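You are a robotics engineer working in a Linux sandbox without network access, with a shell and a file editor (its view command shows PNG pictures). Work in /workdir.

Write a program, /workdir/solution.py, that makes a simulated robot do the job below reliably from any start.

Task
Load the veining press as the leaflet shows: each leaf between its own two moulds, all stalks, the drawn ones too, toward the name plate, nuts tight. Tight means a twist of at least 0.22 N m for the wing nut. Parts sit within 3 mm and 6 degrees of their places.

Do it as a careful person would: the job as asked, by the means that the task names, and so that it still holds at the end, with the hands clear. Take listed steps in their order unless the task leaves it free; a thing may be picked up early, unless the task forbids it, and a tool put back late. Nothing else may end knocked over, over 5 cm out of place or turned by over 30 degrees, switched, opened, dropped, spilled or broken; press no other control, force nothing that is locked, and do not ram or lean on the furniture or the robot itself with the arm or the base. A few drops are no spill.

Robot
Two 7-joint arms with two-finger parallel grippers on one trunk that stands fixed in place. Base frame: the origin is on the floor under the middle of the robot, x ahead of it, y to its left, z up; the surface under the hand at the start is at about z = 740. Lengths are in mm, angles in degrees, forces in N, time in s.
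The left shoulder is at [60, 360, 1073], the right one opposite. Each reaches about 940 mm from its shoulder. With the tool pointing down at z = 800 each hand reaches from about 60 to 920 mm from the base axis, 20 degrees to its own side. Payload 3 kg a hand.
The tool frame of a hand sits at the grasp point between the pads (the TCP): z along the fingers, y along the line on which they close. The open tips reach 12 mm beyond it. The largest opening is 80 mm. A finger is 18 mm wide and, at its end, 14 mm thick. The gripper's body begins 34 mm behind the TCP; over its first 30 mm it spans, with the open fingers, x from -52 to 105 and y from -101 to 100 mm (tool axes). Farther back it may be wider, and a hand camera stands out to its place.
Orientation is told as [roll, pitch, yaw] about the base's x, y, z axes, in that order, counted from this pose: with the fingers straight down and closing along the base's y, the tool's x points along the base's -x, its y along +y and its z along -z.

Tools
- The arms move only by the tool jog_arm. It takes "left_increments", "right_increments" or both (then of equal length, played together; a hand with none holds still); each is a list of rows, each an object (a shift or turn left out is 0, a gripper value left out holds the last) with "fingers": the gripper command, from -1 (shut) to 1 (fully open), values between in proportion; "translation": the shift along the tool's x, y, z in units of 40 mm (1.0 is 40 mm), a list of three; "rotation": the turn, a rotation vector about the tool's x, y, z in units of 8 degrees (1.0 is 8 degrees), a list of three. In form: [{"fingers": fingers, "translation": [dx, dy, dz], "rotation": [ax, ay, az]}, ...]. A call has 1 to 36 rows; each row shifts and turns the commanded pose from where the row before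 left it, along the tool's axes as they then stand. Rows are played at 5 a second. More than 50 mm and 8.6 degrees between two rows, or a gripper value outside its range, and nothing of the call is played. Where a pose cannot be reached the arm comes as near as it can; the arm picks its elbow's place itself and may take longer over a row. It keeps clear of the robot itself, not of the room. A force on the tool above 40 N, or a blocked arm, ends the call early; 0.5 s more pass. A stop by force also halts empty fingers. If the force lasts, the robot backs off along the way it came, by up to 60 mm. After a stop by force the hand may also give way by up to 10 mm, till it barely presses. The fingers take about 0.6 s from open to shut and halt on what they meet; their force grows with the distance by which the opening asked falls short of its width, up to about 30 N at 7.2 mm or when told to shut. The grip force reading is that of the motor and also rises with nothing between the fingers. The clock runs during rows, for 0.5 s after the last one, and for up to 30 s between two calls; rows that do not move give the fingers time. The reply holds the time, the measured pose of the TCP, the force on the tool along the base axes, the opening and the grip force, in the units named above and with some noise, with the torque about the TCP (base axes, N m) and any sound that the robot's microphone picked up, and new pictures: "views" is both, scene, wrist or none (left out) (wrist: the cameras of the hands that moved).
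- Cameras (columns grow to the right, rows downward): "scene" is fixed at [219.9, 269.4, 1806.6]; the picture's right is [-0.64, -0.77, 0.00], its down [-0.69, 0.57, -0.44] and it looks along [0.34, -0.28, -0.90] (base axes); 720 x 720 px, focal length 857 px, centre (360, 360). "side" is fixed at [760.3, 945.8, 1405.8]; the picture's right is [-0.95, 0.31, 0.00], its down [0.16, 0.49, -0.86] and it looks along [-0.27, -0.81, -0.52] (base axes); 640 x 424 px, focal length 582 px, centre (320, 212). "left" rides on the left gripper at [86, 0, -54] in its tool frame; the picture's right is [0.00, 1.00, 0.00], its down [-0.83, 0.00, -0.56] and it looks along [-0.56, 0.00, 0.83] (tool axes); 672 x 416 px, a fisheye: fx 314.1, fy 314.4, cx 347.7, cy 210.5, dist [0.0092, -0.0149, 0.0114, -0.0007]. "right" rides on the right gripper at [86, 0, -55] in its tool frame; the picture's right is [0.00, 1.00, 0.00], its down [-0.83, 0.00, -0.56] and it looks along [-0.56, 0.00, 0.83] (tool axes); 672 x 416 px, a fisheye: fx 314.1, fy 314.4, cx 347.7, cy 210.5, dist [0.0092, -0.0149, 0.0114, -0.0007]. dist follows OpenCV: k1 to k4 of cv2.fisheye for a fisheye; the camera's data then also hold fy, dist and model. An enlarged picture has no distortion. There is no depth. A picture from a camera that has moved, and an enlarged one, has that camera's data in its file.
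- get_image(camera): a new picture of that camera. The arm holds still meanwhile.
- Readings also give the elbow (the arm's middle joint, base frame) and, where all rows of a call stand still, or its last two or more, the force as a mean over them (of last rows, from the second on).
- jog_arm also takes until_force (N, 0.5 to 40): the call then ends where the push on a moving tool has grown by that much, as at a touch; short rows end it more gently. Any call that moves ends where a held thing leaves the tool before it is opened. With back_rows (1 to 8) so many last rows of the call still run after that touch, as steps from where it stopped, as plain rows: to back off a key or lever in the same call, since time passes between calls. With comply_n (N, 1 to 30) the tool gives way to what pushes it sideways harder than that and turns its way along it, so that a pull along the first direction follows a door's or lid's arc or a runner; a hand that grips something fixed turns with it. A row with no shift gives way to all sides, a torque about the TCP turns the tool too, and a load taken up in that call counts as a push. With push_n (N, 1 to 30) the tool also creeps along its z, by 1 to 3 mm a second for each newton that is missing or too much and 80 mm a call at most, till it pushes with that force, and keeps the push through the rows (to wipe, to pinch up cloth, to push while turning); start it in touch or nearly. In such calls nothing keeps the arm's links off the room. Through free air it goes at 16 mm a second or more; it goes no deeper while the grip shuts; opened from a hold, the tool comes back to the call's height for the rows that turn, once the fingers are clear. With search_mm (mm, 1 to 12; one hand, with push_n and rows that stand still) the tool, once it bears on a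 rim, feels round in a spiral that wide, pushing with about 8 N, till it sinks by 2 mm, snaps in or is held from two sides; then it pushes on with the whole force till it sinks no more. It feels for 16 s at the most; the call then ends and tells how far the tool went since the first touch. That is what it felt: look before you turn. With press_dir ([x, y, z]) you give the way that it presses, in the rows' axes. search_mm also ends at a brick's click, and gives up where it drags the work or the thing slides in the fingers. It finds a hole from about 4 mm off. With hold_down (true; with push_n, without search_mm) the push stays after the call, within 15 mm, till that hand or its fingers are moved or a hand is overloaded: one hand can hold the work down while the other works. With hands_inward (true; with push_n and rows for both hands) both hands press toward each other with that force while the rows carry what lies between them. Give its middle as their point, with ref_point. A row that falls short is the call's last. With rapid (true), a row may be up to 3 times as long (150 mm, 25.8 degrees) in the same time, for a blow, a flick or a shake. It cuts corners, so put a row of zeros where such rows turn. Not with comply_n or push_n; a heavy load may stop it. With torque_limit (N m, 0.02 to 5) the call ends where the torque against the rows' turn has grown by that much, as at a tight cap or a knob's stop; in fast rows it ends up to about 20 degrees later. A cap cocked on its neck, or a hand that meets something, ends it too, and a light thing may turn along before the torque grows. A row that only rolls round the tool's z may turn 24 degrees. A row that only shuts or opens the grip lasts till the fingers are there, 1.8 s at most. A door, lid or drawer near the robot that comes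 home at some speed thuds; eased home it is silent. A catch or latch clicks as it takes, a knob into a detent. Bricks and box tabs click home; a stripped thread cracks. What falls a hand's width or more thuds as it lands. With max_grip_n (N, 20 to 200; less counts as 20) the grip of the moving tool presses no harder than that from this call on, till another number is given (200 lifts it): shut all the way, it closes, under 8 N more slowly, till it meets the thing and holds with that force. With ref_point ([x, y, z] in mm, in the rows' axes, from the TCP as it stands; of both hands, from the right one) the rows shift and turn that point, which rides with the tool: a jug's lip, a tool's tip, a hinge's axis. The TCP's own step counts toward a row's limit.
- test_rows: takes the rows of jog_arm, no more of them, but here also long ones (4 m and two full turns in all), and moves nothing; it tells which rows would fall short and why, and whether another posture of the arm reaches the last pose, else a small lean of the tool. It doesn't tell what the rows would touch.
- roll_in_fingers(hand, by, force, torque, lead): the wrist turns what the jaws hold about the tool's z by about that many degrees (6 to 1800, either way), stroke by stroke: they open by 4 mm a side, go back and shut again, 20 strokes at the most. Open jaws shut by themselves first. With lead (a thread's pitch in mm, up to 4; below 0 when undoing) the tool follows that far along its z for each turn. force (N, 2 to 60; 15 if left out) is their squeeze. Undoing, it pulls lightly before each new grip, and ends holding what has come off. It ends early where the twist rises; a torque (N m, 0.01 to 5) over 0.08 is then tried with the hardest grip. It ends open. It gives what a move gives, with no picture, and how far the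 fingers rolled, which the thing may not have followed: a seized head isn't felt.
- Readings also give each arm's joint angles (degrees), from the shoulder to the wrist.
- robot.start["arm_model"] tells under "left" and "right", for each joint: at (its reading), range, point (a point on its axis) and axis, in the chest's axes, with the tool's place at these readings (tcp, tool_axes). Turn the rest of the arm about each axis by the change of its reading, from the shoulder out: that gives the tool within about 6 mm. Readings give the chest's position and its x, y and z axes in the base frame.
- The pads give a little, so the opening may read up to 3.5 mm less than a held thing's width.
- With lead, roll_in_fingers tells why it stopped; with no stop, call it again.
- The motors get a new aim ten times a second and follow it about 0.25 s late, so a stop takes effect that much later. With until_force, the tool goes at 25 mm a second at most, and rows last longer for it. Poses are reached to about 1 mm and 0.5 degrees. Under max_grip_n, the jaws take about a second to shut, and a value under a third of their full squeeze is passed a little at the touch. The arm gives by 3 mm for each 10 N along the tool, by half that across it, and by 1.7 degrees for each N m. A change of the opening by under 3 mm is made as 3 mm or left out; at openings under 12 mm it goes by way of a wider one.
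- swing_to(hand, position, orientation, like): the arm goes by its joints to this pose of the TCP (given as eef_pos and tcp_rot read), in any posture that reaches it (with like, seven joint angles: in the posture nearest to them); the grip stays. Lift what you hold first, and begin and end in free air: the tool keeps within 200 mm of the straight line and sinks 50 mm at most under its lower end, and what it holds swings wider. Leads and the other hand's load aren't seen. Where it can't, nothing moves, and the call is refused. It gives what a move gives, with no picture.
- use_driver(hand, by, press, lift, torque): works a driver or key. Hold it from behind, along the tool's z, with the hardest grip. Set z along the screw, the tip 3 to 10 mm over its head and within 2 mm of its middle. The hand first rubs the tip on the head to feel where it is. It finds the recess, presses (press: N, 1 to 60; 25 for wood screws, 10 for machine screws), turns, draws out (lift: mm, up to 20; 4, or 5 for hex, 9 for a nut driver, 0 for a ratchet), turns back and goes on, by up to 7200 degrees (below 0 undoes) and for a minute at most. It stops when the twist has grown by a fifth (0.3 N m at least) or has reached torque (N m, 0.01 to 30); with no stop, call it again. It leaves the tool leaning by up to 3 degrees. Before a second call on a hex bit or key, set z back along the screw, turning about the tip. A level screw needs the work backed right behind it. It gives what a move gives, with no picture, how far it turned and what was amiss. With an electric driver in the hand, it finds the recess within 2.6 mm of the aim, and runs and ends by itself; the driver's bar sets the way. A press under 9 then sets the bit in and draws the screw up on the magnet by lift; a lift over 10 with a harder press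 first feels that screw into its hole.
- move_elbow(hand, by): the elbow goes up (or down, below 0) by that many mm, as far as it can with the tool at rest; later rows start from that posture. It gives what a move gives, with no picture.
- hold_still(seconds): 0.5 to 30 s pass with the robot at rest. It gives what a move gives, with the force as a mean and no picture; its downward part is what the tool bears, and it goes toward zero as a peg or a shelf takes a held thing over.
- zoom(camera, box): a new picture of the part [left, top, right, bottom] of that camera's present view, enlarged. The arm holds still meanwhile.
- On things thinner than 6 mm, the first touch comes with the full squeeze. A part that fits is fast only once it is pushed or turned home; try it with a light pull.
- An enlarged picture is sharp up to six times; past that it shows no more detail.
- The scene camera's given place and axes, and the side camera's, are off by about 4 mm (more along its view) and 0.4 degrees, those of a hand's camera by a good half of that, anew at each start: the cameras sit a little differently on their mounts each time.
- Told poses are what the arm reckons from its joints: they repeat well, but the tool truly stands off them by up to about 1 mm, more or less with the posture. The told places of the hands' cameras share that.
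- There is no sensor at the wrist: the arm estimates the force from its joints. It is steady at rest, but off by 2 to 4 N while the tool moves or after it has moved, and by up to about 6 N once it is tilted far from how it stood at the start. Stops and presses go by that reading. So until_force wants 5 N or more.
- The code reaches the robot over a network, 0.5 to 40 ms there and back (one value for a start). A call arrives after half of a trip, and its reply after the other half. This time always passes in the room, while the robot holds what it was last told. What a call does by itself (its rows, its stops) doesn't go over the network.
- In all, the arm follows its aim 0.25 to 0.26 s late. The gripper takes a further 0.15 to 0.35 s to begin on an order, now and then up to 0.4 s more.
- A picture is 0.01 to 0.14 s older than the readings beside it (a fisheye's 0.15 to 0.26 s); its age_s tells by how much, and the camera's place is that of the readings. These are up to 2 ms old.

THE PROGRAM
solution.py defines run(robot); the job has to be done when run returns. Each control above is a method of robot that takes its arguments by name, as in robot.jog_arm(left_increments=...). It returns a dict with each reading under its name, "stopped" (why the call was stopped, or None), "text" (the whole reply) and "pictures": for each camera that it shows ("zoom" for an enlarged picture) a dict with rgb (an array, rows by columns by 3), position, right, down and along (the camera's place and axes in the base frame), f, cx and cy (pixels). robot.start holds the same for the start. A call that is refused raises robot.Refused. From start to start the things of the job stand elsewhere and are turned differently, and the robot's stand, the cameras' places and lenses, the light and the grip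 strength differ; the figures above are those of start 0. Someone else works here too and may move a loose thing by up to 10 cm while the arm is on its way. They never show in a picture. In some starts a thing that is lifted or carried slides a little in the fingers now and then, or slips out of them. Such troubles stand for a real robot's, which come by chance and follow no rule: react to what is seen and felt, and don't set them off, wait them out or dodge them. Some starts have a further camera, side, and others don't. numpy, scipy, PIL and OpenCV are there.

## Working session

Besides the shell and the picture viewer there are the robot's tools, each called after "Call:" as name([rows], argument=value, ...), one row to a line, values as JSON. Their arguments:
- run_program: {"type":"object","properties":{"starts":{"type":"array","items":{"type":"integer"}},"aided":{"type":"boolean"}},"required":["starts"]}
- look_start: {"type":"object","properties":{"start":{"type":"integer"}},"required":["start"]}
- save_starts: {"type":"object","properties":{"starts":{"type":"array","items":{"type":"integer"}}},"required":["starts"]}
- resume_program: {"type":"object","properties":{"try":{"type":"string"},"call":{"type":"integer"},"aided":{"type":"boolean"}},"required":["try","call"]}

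Start 0 reads:
time: 0.0
left_eef_pos: [414.8, 584.5, 1084.6]
left_tcp_rot: [0.0, 0.0, 0.0]
left_force: [0.0, 0.0, 0.0]
left_ft_torque: [0.0, 0.0, 0.0]
left_grip_width: 80.1
left_gripper_force: 0.1
left_joint angles: [-32.2, -22.9, -0.1, 140.4, 0.0, 62.4, -32.3]
left_elbow: [20.1, 335.2, 1396.0]
right_eef_pos: [480.4, -286.2, 1054.2]
right_tcp_rot: [0.0, 0.0, 0.0]
right_force: [0.0, 0.0, 0.0]
right_ft_torque: [0.0, 0.0, 0.0]
right_grip_width: 80.1
right_gripper_force: 0.0
right_joint angles: [5.0, -19.8, 4.8, 142.3, 1.9, 57.5, 8.4]
right_elbow: [30.1, -356.0, 1398.0]
chest position: [-0.0, 0.0, 1073.0]
chest axes: [[1.0, -0.0002, 0.0], [0.0002, 1.0, 0.0], [0.0, 0.0, 1.0]]
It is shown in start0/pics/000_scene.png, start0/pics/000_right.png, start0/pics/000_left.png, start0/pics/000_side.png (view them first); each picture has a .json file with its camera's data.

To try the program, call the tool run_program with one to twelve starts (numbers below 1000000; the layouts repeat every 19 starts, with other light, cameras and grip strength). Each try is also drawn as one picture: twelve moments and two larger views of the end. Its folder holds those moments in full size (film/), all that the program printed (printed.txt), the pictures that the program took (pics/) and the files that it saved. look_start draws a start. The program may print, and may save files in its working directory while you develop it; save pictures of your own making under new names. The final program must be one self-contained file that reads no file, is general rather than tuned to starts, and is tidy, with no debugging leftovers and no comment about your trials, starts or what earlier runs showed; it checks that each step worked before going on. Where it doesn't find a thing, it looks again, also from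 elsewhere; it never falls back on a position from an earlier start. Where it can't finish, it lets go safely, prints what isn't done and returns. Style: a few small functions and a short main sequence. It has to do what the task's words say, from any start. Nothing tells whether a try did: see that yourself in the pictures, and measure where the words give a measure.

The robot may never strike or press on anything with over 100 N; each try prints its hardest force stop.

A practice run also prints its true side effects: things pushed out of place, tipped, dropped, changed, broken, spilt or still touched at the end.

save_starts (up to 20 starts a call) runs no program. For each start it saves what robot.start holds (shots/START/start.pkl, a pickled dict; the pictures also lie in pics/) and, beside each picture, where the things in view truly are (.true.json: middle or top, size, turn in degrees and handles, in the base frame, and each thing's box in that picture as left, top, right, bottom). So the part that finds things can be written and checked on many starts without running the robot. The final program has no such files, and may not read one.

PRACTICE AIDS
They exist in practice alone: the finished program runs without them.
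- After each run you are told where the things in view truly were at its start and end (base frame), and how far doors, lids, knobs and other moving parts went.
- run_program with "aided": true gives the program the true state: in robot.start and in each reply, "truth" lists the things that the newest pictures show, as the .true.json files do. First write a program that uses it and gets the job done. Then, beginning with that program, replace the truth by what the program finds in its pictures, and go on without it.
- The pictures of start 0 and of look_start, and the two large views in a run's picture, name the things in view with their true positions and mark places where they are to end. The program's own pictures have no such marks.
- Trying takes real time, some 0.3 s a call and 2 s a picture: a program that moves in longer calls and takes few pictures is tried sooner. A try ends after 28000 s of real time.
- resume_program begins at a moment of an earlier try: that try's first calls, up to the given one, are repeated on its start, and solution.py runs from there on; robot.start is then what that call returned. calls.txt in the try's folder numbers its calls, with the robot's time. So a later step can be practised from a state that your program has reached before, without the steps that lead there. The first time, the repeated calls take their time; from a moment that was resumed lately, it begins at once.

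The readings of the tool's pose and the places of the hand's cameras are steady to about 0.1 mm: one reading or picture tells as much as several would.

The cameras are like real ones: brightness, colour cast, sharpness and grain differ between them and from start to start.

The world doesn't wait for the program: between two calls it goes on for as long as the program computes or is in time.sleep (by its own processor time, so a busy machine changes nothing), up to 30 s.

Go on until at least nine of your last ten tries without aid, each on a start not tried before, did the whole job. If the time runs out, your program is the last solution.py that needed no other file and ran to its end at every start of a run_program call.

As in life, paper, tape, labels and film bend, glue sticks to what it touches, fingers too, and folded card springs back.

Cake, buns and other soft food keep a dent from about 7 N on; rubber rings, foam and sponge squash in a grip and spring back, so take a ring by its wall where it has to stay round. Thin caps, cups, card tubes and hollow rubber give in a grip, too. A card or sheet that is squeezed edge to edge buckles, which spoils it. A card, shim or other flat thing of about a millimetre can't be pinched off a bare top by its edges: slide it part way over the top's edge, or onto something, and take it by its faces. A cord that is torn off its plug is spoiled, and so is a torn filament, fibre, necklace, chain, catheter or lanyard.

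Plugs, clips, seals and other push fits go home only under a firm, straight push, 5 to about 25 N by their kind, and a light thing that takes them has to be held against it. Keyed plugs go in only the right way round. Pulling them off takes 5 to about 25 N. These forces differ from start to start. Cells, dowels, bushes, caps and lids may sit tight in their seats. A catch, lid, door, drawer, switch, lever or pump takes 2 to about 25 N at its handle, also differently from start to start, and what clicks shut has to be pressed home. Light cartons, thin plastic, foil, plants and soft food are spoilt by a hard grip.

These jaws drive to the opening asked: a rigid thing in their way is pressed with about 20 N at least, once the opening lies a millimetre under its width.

```bash
cd /workdir; ls -laR . | head -60; cat start0/pics/*.json; nproc; python3 -V; pip list 2>/dev/null
```

```text
.:
total 16
drwxr-xr-x  4 agent agent 4096 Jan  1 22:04 .
drwxr-xr-x 22 root  root  4096 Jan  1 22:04 ..
drwxr-xr-x  2 agent agent 4096 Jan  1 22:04 pics
drwxr-xr-x  3 agent agent 4096 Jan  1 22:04 start0

./pics:
total 8
drwxr-xr-x 2 agent agent 4096 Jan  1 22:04 .
drwxr-xr-x 4 agent agent 4096 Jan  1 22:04 ..

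./start0:
total 12
drwxr-xr-x 3 agent agent 4096 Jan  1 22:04 .
drwxr-xr-x 4 agent agent 4096 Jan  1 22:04 ..
drwxr-xr-x 2 agent agent 4096 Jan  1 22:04 pics

./start0/pics:
total 1864
drwxr-xr-x 2 agent agent   4096 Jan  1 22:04 .
drwxr-xr-x 3 agent agent   4096 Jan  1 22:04 ..
-rw-r--r-- 1 agent agent    270 Jan  1  1970 000_left.json
-rw-r--r-- 1 agent agent 344582 Jan  1  1970 000_left.png
-rw-r--r-- 1 agent agent    273 Jan  1  1970 000_right.json
-rw-r--r-- 1 agent agent 374519 Jan  1  1970 000_right.png
-rw-r--r-- 1 agent agent    197 Jan  1  1970 000_scene.json
-rw-r--r-- 1 agent agent 689926 Jan  1  1970 000_scene.png
-rw-r--r-- 1 agent agent    193 Jan  1  1970 000_side.json
-rw-r--r-- 1 agent agent 463234 Jan  1  1970 000_side.png
{"position": [329.8, 584.2, 1139.4], "right": [-0.0011, 1.0, -0.0004], "down": [0.8268, 0.0011, 0.5625], "along": [0.5625, 0.0002, -0.8268], "f": 314.1, "cx": 347.7, "cy": 210.5, "fy": 314.4, "dist": [0.0092, -0.0149, 0.0114, -0.0007], "model": "fisheye", "age_s": 0.23}{"position": [395.2, -286.3, 1109.3], "right": [-0.0006, 1.0, -0.0008], "down": [0.8274, 0.0009, 0.5617], "along": [0.5617, -0.0003, -0.8274], "f": 314.1, "cx": 347.7, "cy": 210.5, "fy": 314.4, "dist": [0.0092, -0.0149, 0.0114, -0.0007], "model": "fisheye", "age_s": 0.196}{"position": [219.9, 269.4, 1806.6], "right": [-0.6351, -0.7724, 0.0], "down": [-0.6941, 0.5707, -0.4387], "along": [0.3388, -0.2786, -0.8986], "f": 856.9, "cx": 360.0, "cy": 360.0, "age_s": 0.059}{"position": [760.3, 945.8, 1405.8], "right": [-0.9503, 0.3114, 0.0], "down": [0.161, 0.4913, -0.856], "along": [-0.2665, -0.8134, -0.517], "f": 582.5, "cx": 320.0, "cy": 212.0, "age_s": 0.052}2
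Python 3.13.15
```

View /workdir/start0/pics/000_scene.png

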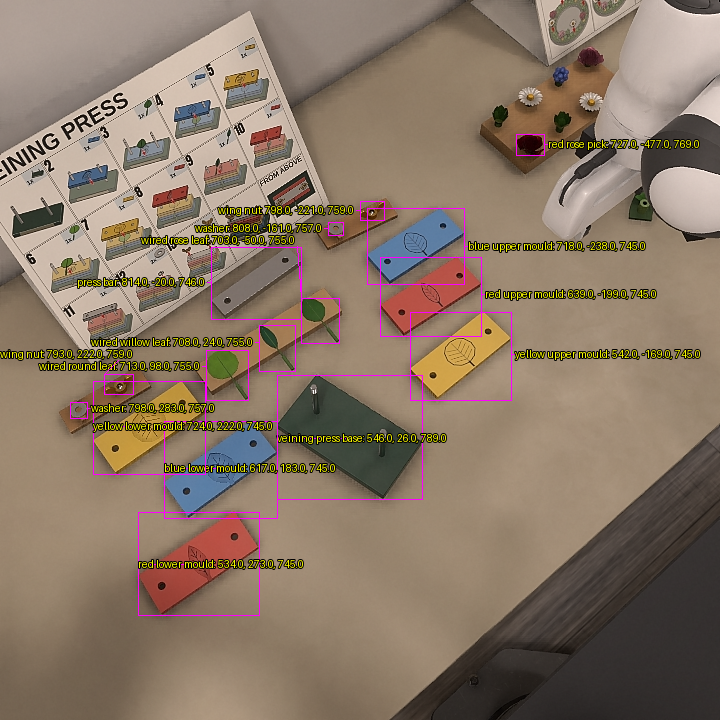

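View /workdir/start0/pics/000_right.png

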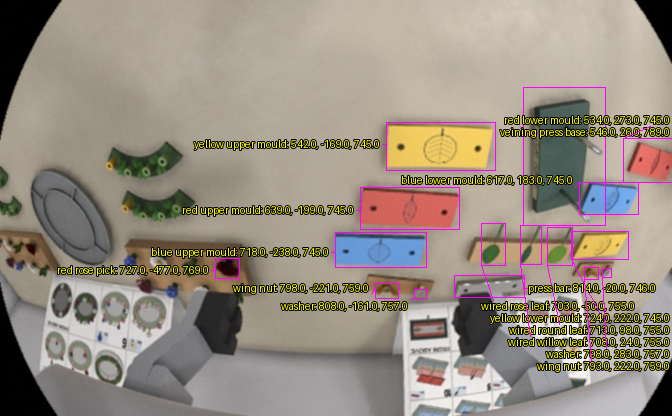

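View /workdir/start0/pics/000_left.png

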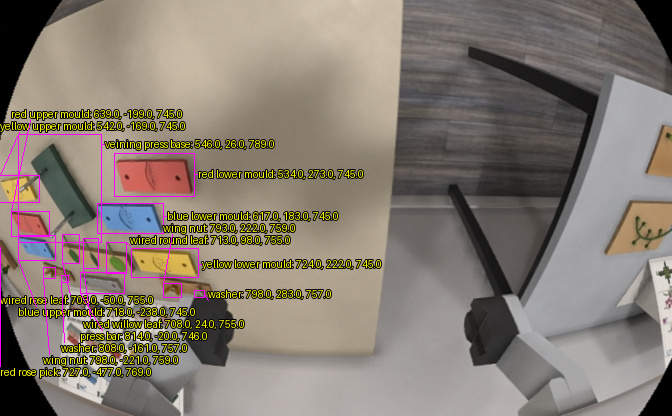

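View /workdir/start0/pics/000_side.png

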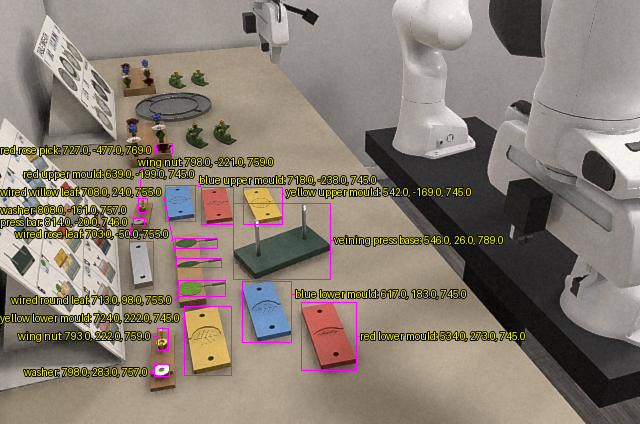

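Call:
save_starts(starts=[0,1,2,3,4,5,6,7,8,9,10,11,12,13,14,15,16,17,18])

```text
shots/0: start.pkl, pics/000_scene.true.json, pics/000_right.true.json, pics/000_left.true.json, pics/000_side.true.json
shots/1: start.pkl, pics/000_scene.true.json, pics/000_right.true.json, pics/000_left.true.json, pics/000_side.true.json
shots/2: start.pkl, pics/000_scene.true.json, pics/000_right.true.json, pics/000_left.true.json, pics/000_side.true.json
shots/3: start.pkl, pics/000_scene.true.json, pics/000_right.true.json, pics/000_left.true.json, pics/000_side.true.json
shots/4: start.pkl, pics/000_scene.true.json, pics/000_right.true.json, pics/000_left.true.json, pics/000_side.true.json
shots/5: start.pkl, pics/000_scene.true.json, pics/000_right.true.json, pics/000_left.true.json, pics/000_side.true.json
shots/6: start.pkl, pics/000_scene.true.json, pics/000_right.true.json, pics/000_left.true.json, pics/000_side.true.json
shots/7: start.pkl, pics/000_scene.true.json, pics/000_right.true.json, pics/000_left.true.json, pics/000_side.true.json
shots/8: start.pkl, pics/000_scene.true.json, pics/000_right.true.json, pics/000_left.true.json, pics/000_side.true.json
shots/9: start.pkl, pics/000_scene.true.json, pics/000_right.true.json, pics/000_left.true.json, pics/000_side.true.json
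shots/10: start.pkl, pics/000_scene.true.json, pics/000_right.true.json, pics/000_left.true.json, pics/000_side.true.json
shots/11: start.pkl, pics/000_scene.true.json, pics/000_right.true.json, pics/000_left.true.json, pics/000_side.true.json
shots/12: start.pkl, pics/000_scene.true.json, pics/000_right.true.json, pics/000_left.true.json, pics/000_side.true.json
shots/13: start.pkl, pics/000_scene.true.json, pics/000_right.true.json, pics/000_left.true.json, pics/000_side.true.json
shots/14: start.pkl, pics/000_scene.true.json, pics/000_right.true.json, pics/000_left.true.json, pics/000_side.true.json
shots/15: start.pkl, pics/000_scene.true.json, pics/000_right.true.json, pics/000_left.true.json, pics/000_side.true.json
shots/16: start.pkl, pics/000_scene.true.json, pics/000_right.true.json, pics/000_left.true.json, pics/000_side.true.json
shots/17: start.pkl, pics/000_scene.true.json, pics/000_right.true.json, pics/000_left.true.json, pics/000_side.true.json
shots/18: start.pkl, pics/000_scene.true.json, pics/000_right.true.json, pics/000_left.true.json, pics/000_side.true.json
```

```bash
cd /workdir; ls shots/0 shots/0/pics; cat shots/0/pics/000_scene.true.json; python3 -c "
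import pickle
d=pickle.load(open('shots/0/start.pkl','rb'))
for k,v in d.items():
    if k=='pictures':
        for c,p in v.items(): print(c,{a:(b if a!='rgb' else b.shape) for a,b in p.items()})
    else: print(k,v)
"; python3 -c "import numpy,scipy,cv2,PIL;print(numpy.__version__,scipy.__version__,cv2.__version__,PIL.__version__)"; python3 -c "import matplotlib"; free -g
```

```text
shots/0:
pics
start.pkl

shots/0/pics:
000_left.json
000_left.png
000_left.true.json
000_right.json
000_right.png
000_right.true.json
000_scene.json
000_scene.png
000_scene.true.json
000_side.json
000_side.png
000_side.true.json
{"time_s": 0.0, "things": [{"name": "veining press base", "centre": [546.0, 26.0, 789.0], "size": [170.0, 90.0, 98.0], "yaw": 16.0, "tilt": 0, "foot_top_z": [740.0, 838.0], "box": [277, 375, 422, 499]}, {"name": "blue lower mould", "centre": [617.0, 183.0, 745.0], "size": [138.0, 56.0, 10.0], "yaw": -91.0, "tilt": 0, "foot_top_z": [740.0, 750.0], "box": [164, 421, 277, 518]}, {"name": "wired rose leaf", "centre": [703.0, -50.0, 755.0], "size": [33.0, 84.0, 5.0], "yaw": -94.0, "tilt": 0, "foot_top_z": [752.0, 757.0], "box": [301, 298, 339, 343]}, {"name": "blue upper mould", "centre": [718.0, -238.0, 745.0], "size": [138.0, 56.0, 10.0], "yaw": -92.0, "tilt": 0, "foot_top_z": [740.0, 750.0], "box": [367, 208, 464, 284]}, {"name": "yellow lower mould", "centre": [724.0, 222.0, 745.0], "size": [138.0, 56.0, 10.0], "yaw": 89.0, "tilt": 0, "foot_top_z": [740.0, 750.0], "box": [93, 381, 205, 474]}, {"name": "wired round leaf", "centre": [713.0, 98.0, 755.0], "size": [44.0, 84.0, 5.0], "yaw": -94.0, "tilt": 0, "foot_top_z": [752.0, 757.0], "box": [206, 350, 248, 400]}, {"name": "yellow upper mould", "centre": [542.0, -169.0, 745.0], "size": [138.0, 56.0, 10.0], "yaw": -89.0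, "tilt": 0, "foot_top_z": [740.0, 750.0], "box": [410, 312, 511, 400]}, {"name": "red lower mould", "centre": [534.0, 273.0, 745.0], "size": [138.0, 56.0, 10.0], "yaw": -94.0, "tilt": 0, "foot_top_z": [740.0, 750.0], "box": [138, 512, 259, 615]}, {"name": "wired willow leaf", "centre": [708.0, 24.0, 755.0], "size": [17.0, 84.0, 5.0], "yaw": -94.0, "tilt": 0, "foot_top_z": [752.0, 757.0], "box": [259, 325, 295, 371]}, {"name": "red upper mould", "centre": [639.0, -199.0, 745.0], "size": [138.0, 56.0, 10.0], "yaw": -94.0, "tilt": 0, "foot_top_z": [740.0, 750.0], "box": [380, 257, 481, 336]}, {"name": "press bar", "centre": [814.0, -20.0, 746.0], "size": [138.0, 32.0, 12.0], "yaw": -89.0, "tilt": 0, "foot_top_z": [740.0, 752.0], "box": [211, 247, 301, 319]}, {"name": "washer", "centre": [798.0, 283.0, 757.0], "size": [22.0, 22.0, 2.0], "yaw": -95.0, "tilt": 0, "foot_top_z": [756.0, 758.0], "box": [70, 402, 87, 418]}, {"name": "washer", "centre": [808.0, -161.0, 757.0], "size": [22.0, 22.0, 2.0], "yaw": -100.0, "tilt": 0, "foot_top_z": [756.0, 758.0], "box": [328, 222, 343, 235]}, {"name": "wing nut", "centre": [793.0, 222.0, 759.0], "size": [40.0, 16.0, 22.0], "yaw": -95.0, "tilt": 0, "foot_top_z": [748.0, 770.0], "box": [104, 374, 133, 394]}, {"name": "wing nut", "centre": [798.0, -221.0, 759.0], "size": [40.0, 16.0, 22.0], "yaw": -100.0, "tilt": 0, "foot_top_z": [748.0, 770.0], "box": [360, 201, 384, 220]}, {"name": "red rose pick", "centre": [727.0, -477.0, 769.0], "size": [39.0, 42.0, 41.0], "yaw": -90.0, "tilt": 0, "foot_top_z": [748.0, 789.0], "box": [516, 134, 544, 155]}]}stopped None
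text time: 0.0
left_eef_pos: [414.8, 584.5, 1084.6]
left_tcp_rot: [0.0, 0.0, 0.0]
left_force: [0.0, 0.0, 0.0]
left_ft_torque: [0.0, 0.0, 0.0]
left_grip_width: 80.1
left_gripper_force: 0.1
left_joint angles: [-32.2, -22.9, -0.1, 140.4, 0.0, 62.4, -32.3]
left_elbow: [20.1, 335.2, 1396.0]
right_eef_pos: [480.4, -286.2, 1054.2]
right_tcp_rot: [0.0, 0.0, 0.0]
right_force: [0.0, 0.0, 0.0]
right_ft_torque: [0.0, 0.0, 0.0]
right_grip_width: 80.1
right_gripper_force: 0.0
right_joint angles: [5.0, -19.8, 4.8, 142.3, 1.9, 57.5, 8.4]
right_elbow: [30.1, -356.0, 1398.0]
chest position: [-0.0, 0.0, 1073.0]
chest axes: [[1.0, -0.0002, 0.0], [0.0002, 1.0, 0.0], [0.0, 0.0, 1.0]]
time 0.0
left_eef_pos [414.8, 584.5, 1084.6]
left_tcp_rot [0.0, 0.0, 0.0]
left_force [0.0, 0.0, 0.0]
left_ft_torque [0.0, 0.0, 0.0]
left_grip_width 80.1
left_gripper_force 0.1
left_joint angles [-32.2, -22.9, -0.1, 140.4, 0.0, 62.4, -32.3]
left_elbow [20.1, 335.2, 1396.0]
right_eef_pos [480.4, -286.2, 1054.2]
right_tcp_rot [0.0, 0.0, 0.0]
right_force [0.0, 0.0, 0.0]
right_ft_torque [0.0, 0.0, 0.0]
right_grip_width 80.1
right_gripper_force 0.0
right_joint angles [5.0, -19.8, 4.8, 142.3, 1.9, 57.5, 8.4]
right_elbow [30.1, -356.0, 1398.0]
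chest position [-0.0, 0.0, 1073.0]
chest axes [[1.0, -0.0002, 0.0], [0.0002, 1.0, 0.0], [0.0, 0.0, 1.0]]
scene {'position': array([ 219.9,  269.4, 1806.6]), 'right': array([-0.6351, -0.7724,  0.    ]), 'down': array([-0.6941,  0.5707, -0.4387]), 'along': array([ 0.3388, -0.2786, -0.8986]), 'f': 856.9, 'cx': 360.0, 'cy': 360.0, 'age_s': 0.059, 'rgb': (720, 720, 3)}
right {'position': array([ 395.2, -286.3, 1109.3]), 'right': array([-6.e-04,  1.e+00, -8.e-04]), 'down': array([0.8274, 0.0009, 0.5617]), 'along': array([ 5.617e-01, -3.000e-04, -8.274e-01]), 'f': 314.1, 'cx': 347.7, 'cy': 210.5, 'fy': 314.4, 'dist': array([ 0.0092, -0.0149,  0.0114, -0.0007]), 'model': 'fisheye', 'age_s': 0.196, 'rgb': (416, 672, 3)}
left {'position': array([ 329.8,  584.2, 1139.4]), 'right': array([-1.1e-03,  1.0e+00, -4.0e-04]), 'down': array([0.8268, 0.0011, 0.5625]), 'along': array([ 5.625e-01,  2.000e-04, -8.268e-01]), 'f': 314.1, 'cx': 347.7, 'cy': 210.5, 'fy': 314.4, 'dist': array([ 0.0092, -0.0149,  0.0114, -0.0007]), 'model': 'fisheye', 'age_s': 0.23, 'rgb': (416, 672, 3)}
side {'position': array([ 760.3,  945.8, 1405.8]), 'right': array([-0.9503,  0.3114,  0.    ]), 'down': array([ 0.161 ,  0.4913, -0.856 ]), 'along': array([-0.2665, -0.8134, -0.517 ]), 'f': 582.5, 'cx': 320.0, 'cy': 212.0, 'age_s': 0.052, 'rgb': (424, 640, 3)}
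arm_model {'left': {'at': [-32.18, -22.85, -0.15, 140.44, -0.03, 62.39, -32.27], 'range': [[-164.0, 164.0], [-99.0, 99.0], [-164.0, 164.0], [6.0, 174.0], [-164.0, 164.0], [-33.0, 179.0], [-209.0, 119.0]], 'point': [[60.0, 360.0, 0.0], [60.0, 360.0, 0.0], [-43.9, 294.6, 291.2], [20.4, 335.3, 323.2], [340.3, 537.6, 218.5], [340.3, 537.6, 218.5], [414.8, 584.6, 111.6]], 'axis': [[0.0, 0.0, -1.0], [-0.5326, 0.8464, 0.0], [0.3287, 0.2068, -0.9215], [-0.5346, 0.8451, -0.001], [-0.7493, -0.4734, 0.463], [-0.5343, 0.8453, -0.0005], [-0.0007, 0.0001, 1.0]], 'slides': [False, False, False, False, False, False, False], 'tcp': [414.9, 584.6, 11.6], 'tool_axes': [[-1.0, -0.0006, -0.0007], [-0.0006, 1.0, -0.0001], [0.0007, -0.0001, -1.0]]}, 'right': {'at': [4.96, -19.81, 4.8, 142.3, 1.91, 57.48, 8.44], 'range': [[-164.0, 164.0], [-99.0, 99.0], [-164.0, 164.0], [6.0, 174.0], [-164.0, 164.0], [-33.0, 179.0], [-209.0, 119.0]], 'point': [[60.0, -360.0, 0.0], [60.0, -360.0, 0.0], [-46.7, -369.3, 297.3], [29.7, -355.7, 325.2], [393.4, -298.9, 188.2], [393.4, -298.9, 188.2], [480.5, -286.0, 81.1]], 'axis': [[0.0, 0.0, 1.0], [-0.0865, 0.9963, 0.0], [-0.3377, -0.0293, 0.9408], [-0.1646, 0.986, -0.0283], [0.8339, 0.1237, -0.5378], [-0.1469, 0.9892, -0.0002], [-0.0002, -0.0002, -1.0]], 'slides': [False, False, False, False, False, False, False], 'tcp': [480.4, -286.1, -18.9], 'tool_axes': [[-1.0, -0.0002, 0.0002], [-0.0002, 1.0, -0.0002], [-0.0002, -0.0002, -1.0]]}}
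2.3.5 1.16.1 4.12.0 12.3.0
               total        used        free      shared  buff/cache   available
Mem:               3           0           3           0           0           3
Swap:              0           0           0Traceback (most recent call last):
  File "<string>", line 1, in <module>
    import matplotlib
ModuleNotFoundError: No module named 'matplotlib'
```

```bash
cd /workdir; cat > t1.py <<'E'
import pickle,json,glob,numpy as np
from PIL import Image
ims=[]
for s in range(19):
    d=pickle.load(open(f'shots/{s}/start.pkl','rb'))
    th={}
    for f in glob.glob(f'shots/{s}/pics/*.true.json'):
        for t in json.load(open(f))['things']:
            th[(t['name'],tuple(t['centre']))]=t
    print('---',s,list(d['pictures']),d['left_eef_pos'],d['right_eef_pos'],d['left_tcp_rot'],d['chest position'],d['pictures']['scene']['position'],d['pictures']['scene']['along'],d['pictures']['scene']['f'],d['pictures']['scene']['rgb'].shape)
    if s<6:
      for k in sorted(th):
        t=th[k];print('  ',t['name'],t['centre'],t['size'],t['yaw'],t['foot_top_z'])
    ims.append(d['pictures']['scene']['rgb'])
for j in range(5):
    W=Image.new('RGB',(1440,1440))
    for i,im in enumerate(ims[4*j:4*j+4]):
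        W.paste(Image.fromarray(im),(720*(i%2),720*(i//2)))
    W.save(f'/tmp/m{j}.png')
E
python3 t1.py
```

```text
--- 0 ['scene', 'right', 'left', 'side'] [414.8, 584.5, 1084.6] [480.4, -286.2, 1054.2] [0.0, 0.0, 0.0] [-0.0, 0.0, 1073.0] [ 219.9  269.4 1806.6] [ 0.3388 -0.2786 -0.8986] 856.9 (720, 720, 3)
   blue lower mould [617.0, 183.0, 745.0] [138.0, 56.0, 10.0] -91.0 [740.0, 750.0]
   blue upper mould [718.0, -238.0, 745.0] [138.0, 56.0, 10.0] -92.0 [740.0, 750.0]
   press bar [814.0, -20.0, 746.0] [138.0, 32.0, 12.0] -89.0 [740.0, 752.0]
   red lower mould [534.0, 273.0, 745.0] [138.0, 56.0, 10.0] -94.0 [740.0, 750.0]
   red rose pick [727.0, -477.0, 769.0] [39.0, 42.0, 41.0] -90.0 [748.0, 789.0]
   red upper mould [639.0, -199.0, 745.0] [138.0, 56.0, 10.0] -94.0 [740.0, 750.0]
   veining press base [546.0, 26.0, 789.0] [170.0, 90.0, 98.0] 16.0 [740.0, 838.0]
   washer [798.0, 283.0, 757.0] [22.0, 22.0, 2.0] -95.0 [756.0, 758.0]
   washer [808.0, -161.0, 757.0] [22.0, 22.0, 2.0] -100.0 [756.0, 758.0]
   wing nut [793.0, 222.0, 759.0] [40.0, 16.0, 22.0] -95.0 [748.0, 770.0]
   wing nut [798.0, -221.0, 759.0] [40.0, 16.0, 22.0] -100.0 [748.0, 770.0]
   wired rose leaf [703.0, -50.0, 755.0] [33.0, 84.0, 5.0] -94.0 [752.0, 757.0]
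   wired round leaf [713.0, 98.0, 755.0] [44.0, 84.0, 5.0] -94.0 [752.0, 757.0]
   wired willow leaf [708.0, 24.0, 755.0] [17.0, 84.0, 5.0] -94.0 [752.0, 757.0]
   yellow lower mould [724.0, 222.0, 745.0] [138.0, 56.0, 10.0] 89.0 [740.0, 750.0]
   yellow upper mould [542.0, -169.0, 745.0] [138.0, 56.0, 10.0] -89.0 [740.0, 750.0]
--- 1 ['scene', 'right', 'left', 'side'] [547.2, 327.3, 1051.1] [538.2, -104.6, 1089.0] [0.0, 0.0, 0.0] [0.1, -0.1, 1073.0] [ 697.9  346.1 1777.8] [-0.1892 -0.1852 -0.9643] 717.3 (720, 720, 3)
   blue lower mould [590.0, 466.0, 745.0] [138.0, 56.0, 10.0] -89.0 [740.0, 750.0]
   blue upper mould [678.0, -39.0, 745.0] [138.0, 56.0, 10.0] -82.0 [740.0, 750.0]
   cork block [698.0, 230.0, 747.0] [215.0, 46.0, 14.0] -90.0 [740.0, 754.0]
   press bar [757.0, 250.0, 746.0] [138.0, 32.0, 12.0] -90.0 [740.0, 752.0]
   red lower mould [488.0, 487.0, 745.0] [138.0, 56.0, 10.0] -73.0 [740.0, 750.0]
   red upper mould [572.0, 49.0, 745.0] [138.0, 56.0, 10.0] -92.0 [740.0, 750.0]
   veining press base [530.0, 234.0, 789.0] [170.0, 90.0, 98.0] 125.0 [740.0, 838.0]
   washer [747.0, 462.0, 757.0] [22.0, 22.0, 2.0] -82.0 [756.0, 758.0]
   washer [761.0, 47.0, 757.0] [22.0, 22.0, 2.0] -88.0 [756.0, 758.0]
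   wing nut [741.0, -6.0, 750.0] [40.0, 16.0, 22.0] -93.0 [737.0, 764.0]
   wing nut [756.0, 402.0, 759.0] [40.0, 16.0, 22.0] -82.0 [748.0, 770.0]
   wired rose leaf [680.0, 156.0, 755.0] [33.0, 84.0, 5.0] -90.0 [752.0, 757.0]
   wired round leaf [680.0, 304.0, 755.0] [44.0, 84.0, 5.0] -90.0 [752.0, 757.0]
   wired willow leaf [680.0, 230.0, 755.0] [17.0, 84.0, 5.0] -90.0 [752.0, 757.0]
   yellow lower mould [666.0, 432.0, 745.0] [138.0, 56.0, 10.0] -88.0 [740.0, 750.0]
   yellow upper mould [445.0, 9.0, 745.0] [138.0, 56.0, 10.0] -57.0 [740.0, 750.0]
--- 2 ['scene', 'right', 'left', 'side'] [444.5, 740.9, 987.5] [513.3, -152.7, 1043.7] [0.0, 0.0, 0.0] [-0.1, 0.1, 1073.1] [ 201.5  255.6 1834.1] [ 0.3684 -0.1256 -0.9211] 898.6 (720, 720, 3)
   blue lower mould [641.0, 365.0, 745.0] [138.0, 56.0, 10.0] -89.0 [740.0, 750.0]
   blue upper mould [778.0, -69.0, 745.0] [138.0, 56.0, 10.0] -84.0 [740.0, 750.0]
   press bar [684.0, 129.0, 746.0] [138.0, 32.0, 12.0] -90.0 [740.0, 752.0]
   red lower mould [547.0, 317.0, 745.0] [138.0, 56.0, 10.0] -85.0 [740.0, 750.0]
   red rose pick [777.0, -377.0, 769.0] [39.0, 42.0, 41.0] -90.0 [748.0, 789.0]
   red upper mould [649.0, -65.0, 745.0] [138.0, 56.0, 10.0] -103.0 [740.0, 750.0]
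   veining press base [500.0, 162.0, 789.0] [170.0, 90.0, 98.0] -6.0 [740.0, 838.0]
   washer [856.0, -46.0, 757.0] [22.0, 22.0, 2.0] -86.0 [756.0, 758.0]
   washer [867.0, 343.0, 757.0] [22.0, 22.0, 2.0] -91.0 [756.0, 758.0]
   wing nut [842.0, 282.0, 750.0] [40.0, 16.0, 22.0] -96.0 [737.0, 764.0]
   wing nut [861.0, -107.0, 759.0] [40.0, 16.0, 22.0] -86.0 [748.0, 770.0]
   wired rose leaf [773.0, 54.0, 755.0] [33.0, 84.0, 5.0] -86.0 [752.0, 757.0]
   wired round leaf [764.0, 202.0, 755.0] [44.0, 84.0, 5.0] -86.0 [752.0, 757.0]
   wired willow leaf [768.0, 128.0, 755.0] [17.0, 84.0, 5.0] -86.0 [752.0, 757.0]
   yellow lower mould [782.0, 357.0, 745.0] [138.0, 56.0, 10.0] -81.0 [740.0, 750.0]
   yellow upper mould [527.0, -26.0, 745.0] [138.0, 56.0, 10.0] -101.0 [740.0, 750.0]
--- 3 ['scene', 'right', 'left', 'side'] [504.8, 224.2, 1008.5] [557.7, -254.9, 1006.0] [0.0, 0.0, 0.0] [0.0, -0.1, 1073.1] [ 445.6 -113.  1759.3] [ 0.1094  0.2143 -0.9706] 738.8 (720, 720, 3)
   blue lower mould [627.0, 341.0, 745.0] [138.0, 56.0, 10.0] -74.0 [740.0, 750.0]
   blue upper mould [728.0, -106.0, 745.0] [138.0, 56.0, 10.0] -87.0 [740.0, 750.0]
   press bar [811.0, 174.0, 746.0] [138.0, 32.0, 12.0] -93.0 [740.0, 752.0]
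   red lower mould [492.0, 355.0, 745.0] [138.0, 56.0, 10.0] -74.0 [740.0, 750.0]
   red rose pick [727.0, -377.0, 769.0] [39.0, 42.0, 41.0] -90.0 [748.0, 789.0]
   red upper mould [634.0, -83.0, 745.0] [138.0, 56.0, 10.0] -91.0 [740.0, 750.0]
   veining press base [511.0, 146.0, 789.0] [170.0, 90.0, 98.0] 117.0 [740.0, 838.0]
   washer [816.0, -34.0, 757.0] [22.0, 22.0, 2.0] -90.0 [756.0, 758.0]
   washer [816.0, 366.0, 757.0] [22.0, 22.0, 2.0] -90.0 [756.0, 758.0]
   wing nut [803.0, -93.0, 754.0] [40.0, 16.0, 22.0] 44.0 [743.0, 766.0]
   wing nut [816.0, 305.0, 759.0] [40.0, 16.0, 22.0] -90.0 [748.0, 770.0]
   wired rose leaf [675.0, 42.0, 755.0] [33.0, 84.0, 5.0] -81.0 [752.0, 757.0]
   wired round leaf [653.0, 188.0, 755.0] [44.0, 84.0, 5.0] -81.0 [752.0, 757.0]
   wired willow leaf [664.0, 115.0, 755.0] [17.0, 84.0, 5.0] -81.0 [752.0, 757.0]
   yellow lower mould [746.0, 350.0, 745.0] [138.0, 56.0, 10.0] -84.0 [740.0, 750.0]
   yellow upper mould [514.0, -91.0, 745.0] [138.0, 56.0, 10.0] -69.0 [740.0, 750.0]
--- 4 ['scene', 'right', 'left', 'side'] [505.6, 361.1, 985.6] [545.0, -149.5, 1078.3] [0.0, 0.1, 0.0] [-0.1, 0.1, 1073.1] [ 373.5  -51.1 1749.3] [ 0.1491  0.282  -0.9477] 780.1 (720, 720, 3)
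   blue lower mould [579.0, 461.0, 745.0] [138.0, 56.0, 10.0] -64.0 [740.0, 750.0]
   blue upper mould [690.0, -24.0, 745.0] [138.0, 56.0, 10.0] -98.0 [740.0, 750.0]
   cork block [667.0, 198.0, 747.0] [215.0, 46.0, 14.0] -102.0 [740.0, 754.0]
   press bar [760.0, 246.0, 746.0] [138.0, 32.0, 12.0] -92.0 [740.0, 752.0]
   red lower mould [428.0, 466.0, 745.0] [138.0, 56.0, 10.0] -74.0 [740.0, 750.0]
   red upper mould [584.0, -16.0, 745.0] [138.0, 56.0, 10.0] -110.0 [740.0, 750.0]
   veining press base [481.0, 254.0, 789.0] [170.0, 90.0, 98.0] -15.0 [740.0, 838.0]
   washer [766.0, 66.0, 757.0] [22.0, 22.0, 2.0] -90.0 [756.0, 758.0]
   washer [766.0, 466.0, 757.0] [22.0, 22.0, 2.0] -90.0 [756.0, 758.0]
   wing nut [766.0, 5.0, 759.0] [40.0, 16.0, 22.0] -90.0 [748.0, 770.0]
   wing nut [766.0, 405.0, 759.0] [40.0, 16.0, 22.0] -90.0 [748.0, 770.0]
   wired rose leaf [634.0, 129.0, 755.0] [33.0, 84.0, 5.0] -102.0 [752.0, 757.0]
   wired round leaf [665.0, 274.0, 755.0] [44.0, 84.0, 5.0] -102.0 [752.0, 757.0]
   wired willow leaf [650.0, 202.0, 755.0] [17.0, 84.0, 5.0] -102.0 [752.0, 757.0]
   yellow lower mould [696.0, 483.0, 745.0] [138.0, 56.0, 10.0] -84.0 [740.0, 750.0]
   yellow upper mould [456.0, 53.0, 745.0] [138.0, 56.0, 10.0] -124.0 [740.0, 750.0]
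--- 5 ['scene', 'right', 'left', 'side'] [484.0, 215.9, 1069.8] [480.1, -219.4, 1030.4] [0.0, 0.0, 0.0] [0.0, 0.1, 1073.0] [ 833.8  552.5 1606.3] [-0.3153 -0.4484 -0.8363] 708.6 (720, 720, 3)
   blue lower mould [590.0, 388.0, 745.0] [138.0, 56.0, 10.0] -79.0 [740.0, 750.0]
   blue upper mould [687.0, -114.0, 745.0] [138.0, 56.0, 10.0] -99.0 [740.0, 750.0]
   cork block [591.0, 161.0, 747.0] [215.0, 46.0, 14.0] -99.0 [740.0, 754.0]
   press bar [759.0, 157.0, 746.0] [138.0, 32.0, 12.0] -89.0 [740.0, 752.0]
   red lower mould [427.0, 361.0, 745.0] [138.0, 56.0, 10.0] -90.0 [740.0, 750.0]
   red upper mould [486.0, -123.0, 745.0] [138.0, 56.0, 10.0] -87.0 [740.0, 750.0]
   veining press base [406.0, 161.0, 789.0] [170.0, 90.0, 98.0] 65.0 [740.0, 838.0]
   washer [755.0, 394.0, 757.0] [22.0, 22.0, 2.0] -86.0 [756.0, 758.0]
   washer [765.0, -6.0, 757.0] [22.0, 22.0, 2.0] -93.0 [756.0, 758.0]
   wing nut [760.0, 333.0, 759.0] [40.0, 16.0, 22.0] -86.0 [748.0, 770.0]
   wing nut [762.0, -67.0, 759.0] [40.0, 16.0, 22.0] -93.0 [748.0, 770.0]
   wired rose leaf [562.0, 90.0, 755.0] [33.0, 84.0, 5.0] -99.0 [752.0, 757.0]
   wired round leaf [584.0, 237.0, 755.0] [44.0, 84.0, 5.0] -99.0 [752.0, 757.0]
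   wired willow leaf [573.0, 163.0, 755.0] [17.0, 84.0, 5.0] -99.0 [752.0, 757.0]
   yellow lower mould [681.0, 369.0, 745.0] [138.0, 56.0, 10.0] -93.0 [740.0, 750.0]
   yellow upper mould [380.0, -33.0, 745.0] [138.0, 56.0, 10.0] -106.0 [740.0, 750.0]
--- 6 ['scene', 'right', 'left', 'side'] [478.3, 205.6, 1016.1] [574.5, -239.1, 1078.9] [0.0, 0.0, 0.0] [-0.1, 0.2, 1073.0] [ 251.   -98.9 1753.8] [ 0.2369  0.1211 -0.964 ] 666.6 (720, 720, 3)
--- 7 ['scene', 'right', 'left', 'side'] [538.5, 244.5, 1009.1] [607.2, -325.9, 983.9] [0.0, 0.0, 0.0] [0.1, -0.1, 1073.0] [ 799.   730.4 1449.7] [-0.2647 -0.6489 -0.7134] 774.9 (720, 720, 3)
--- 8 ['scene', 'right', 'left', 'side'] [619.4, 186.8, 982.9] [484.5, -252.4, 998.7] [0.0, 0.0, 0.0] [0.0, 0.1, 1073.2] [ 763.5   85.1 1771.8] [-0.2756  0.0388 -0.9605] 821.9 (720, 720, 3)
--- 9 ['scene', 'right', 'left', 'side'] [553.5, 319.5, 1044.0] [512.2, -158.2, 998.2] [0.0, 0.0, -0.1] [0.1, 0.0, 1072.9] [ 440.5  -45.2 1772.4] [ 0.1459  0.1783 -0.9731] 787.5 (720, 720, 3)
--- 10 ['scene', 'right', 'left', 'side'] [566.4, 293.2, 1080.9] [499.0, -135.8, 1074.9] [-0.1, 0.2, 0.0] [0.1, 0.1, 1072.9] [ 602.4  132.1 1788.6] [-0.046   0.0335 -0.9984] 754.1 (720, 720, 3)
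--- 11 ['scene', 'right', 'left', 'side'] [674.9, 180.6, 1086.2] [563.0, -212.3, 1050.9] [0.0, 0.0, 0.0] [0.0, 0.2, 1072.9] [ 213.7  -93.2 1769.6] [ 0.2634  0.1166 -0.9576] 911.7 (720, 720, 3)
--- 12 ['scene', 'right', 'left', 'side'] [604.8, 291.7, 991.8] [515.5, -147.2, 1041.2] [0.0, 0.0, 0.0] [-0.0, 0.1, 1073.0] [ 679.2  269.8 1786.2] [-0.1347 -0.1218 -0.9834] 654.5 (720, 720, 3)
--- 13 ['scene', 'right', 'left', 'side'] [631.4, 205.0, 990.6] [577.0, -271.9, 1051.8] [0.0, 0.0, 0.0] [0.2, -0.1, 1073.0] [ 414.1 -202.2 1728. ] [ 0.2331  0.2628 -0.9363] 730.8 (720, 720, 3)
--- 14 ['scene', 'right', 'left', 'side'] [529.0, 93.5, 1082.7] [429.9, -359.4, 1051.6] [0.0, 0.0, 0.0] [0.0, 0.2, 1072.9] [ 841.1   16.7 1730. ] [-0.3597 -0.0648 -0.9308] 776.6 (720, 720, 3)
--- 15 ['scene', 'right', 'left', 'side'] [572.4, 119.4, 1034.8] [618.6, -292.1, 1032.2] [0.0, 0.0, 0.0] [0.1, -0.1, 1073.1] [ 547.7  309.3 2125. ] [-0.0545 -0.1703 -0.9839] 982.4 (720, 720, 3)
--- 16 ['scene', 'right', 'left', 'side'] [458.7, 291.7, 1029.4] [659.4, -228.0, 1019.2] [0.0, 0.0, 0.0] [0.1, 0.2, 1073.0] [ 293.9  -90.8 1777.5] [ 0.2139  0.2458 -0.9454] 819.6 (720, 720, 3)
--- 17 ['scene', 'right', 'left', 'side'] [621.7, 220.6, 1032.9] [520.2, -290.9, 1059.6] [0.0, 0.0, 0.0] [0.1, 0.1, 1073.0] [ 429.7 -120.3 1759.4] [ 0.1542  0.1584 -0.9753] 737.2 (720, 720, 3)
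--- 18 ['scene', 'right', 'left', 'side'] [521.3, 238.1, 1061.0] [557.7, -269.3, 1054.1] [0.0, -0.1, 0.1] [0.0, -0.0, 1072.8] [ 290.4  -64.8 1784.3] [ 0.176   0.1257 -0.9763] 685.8 (720, 720, 3)
```

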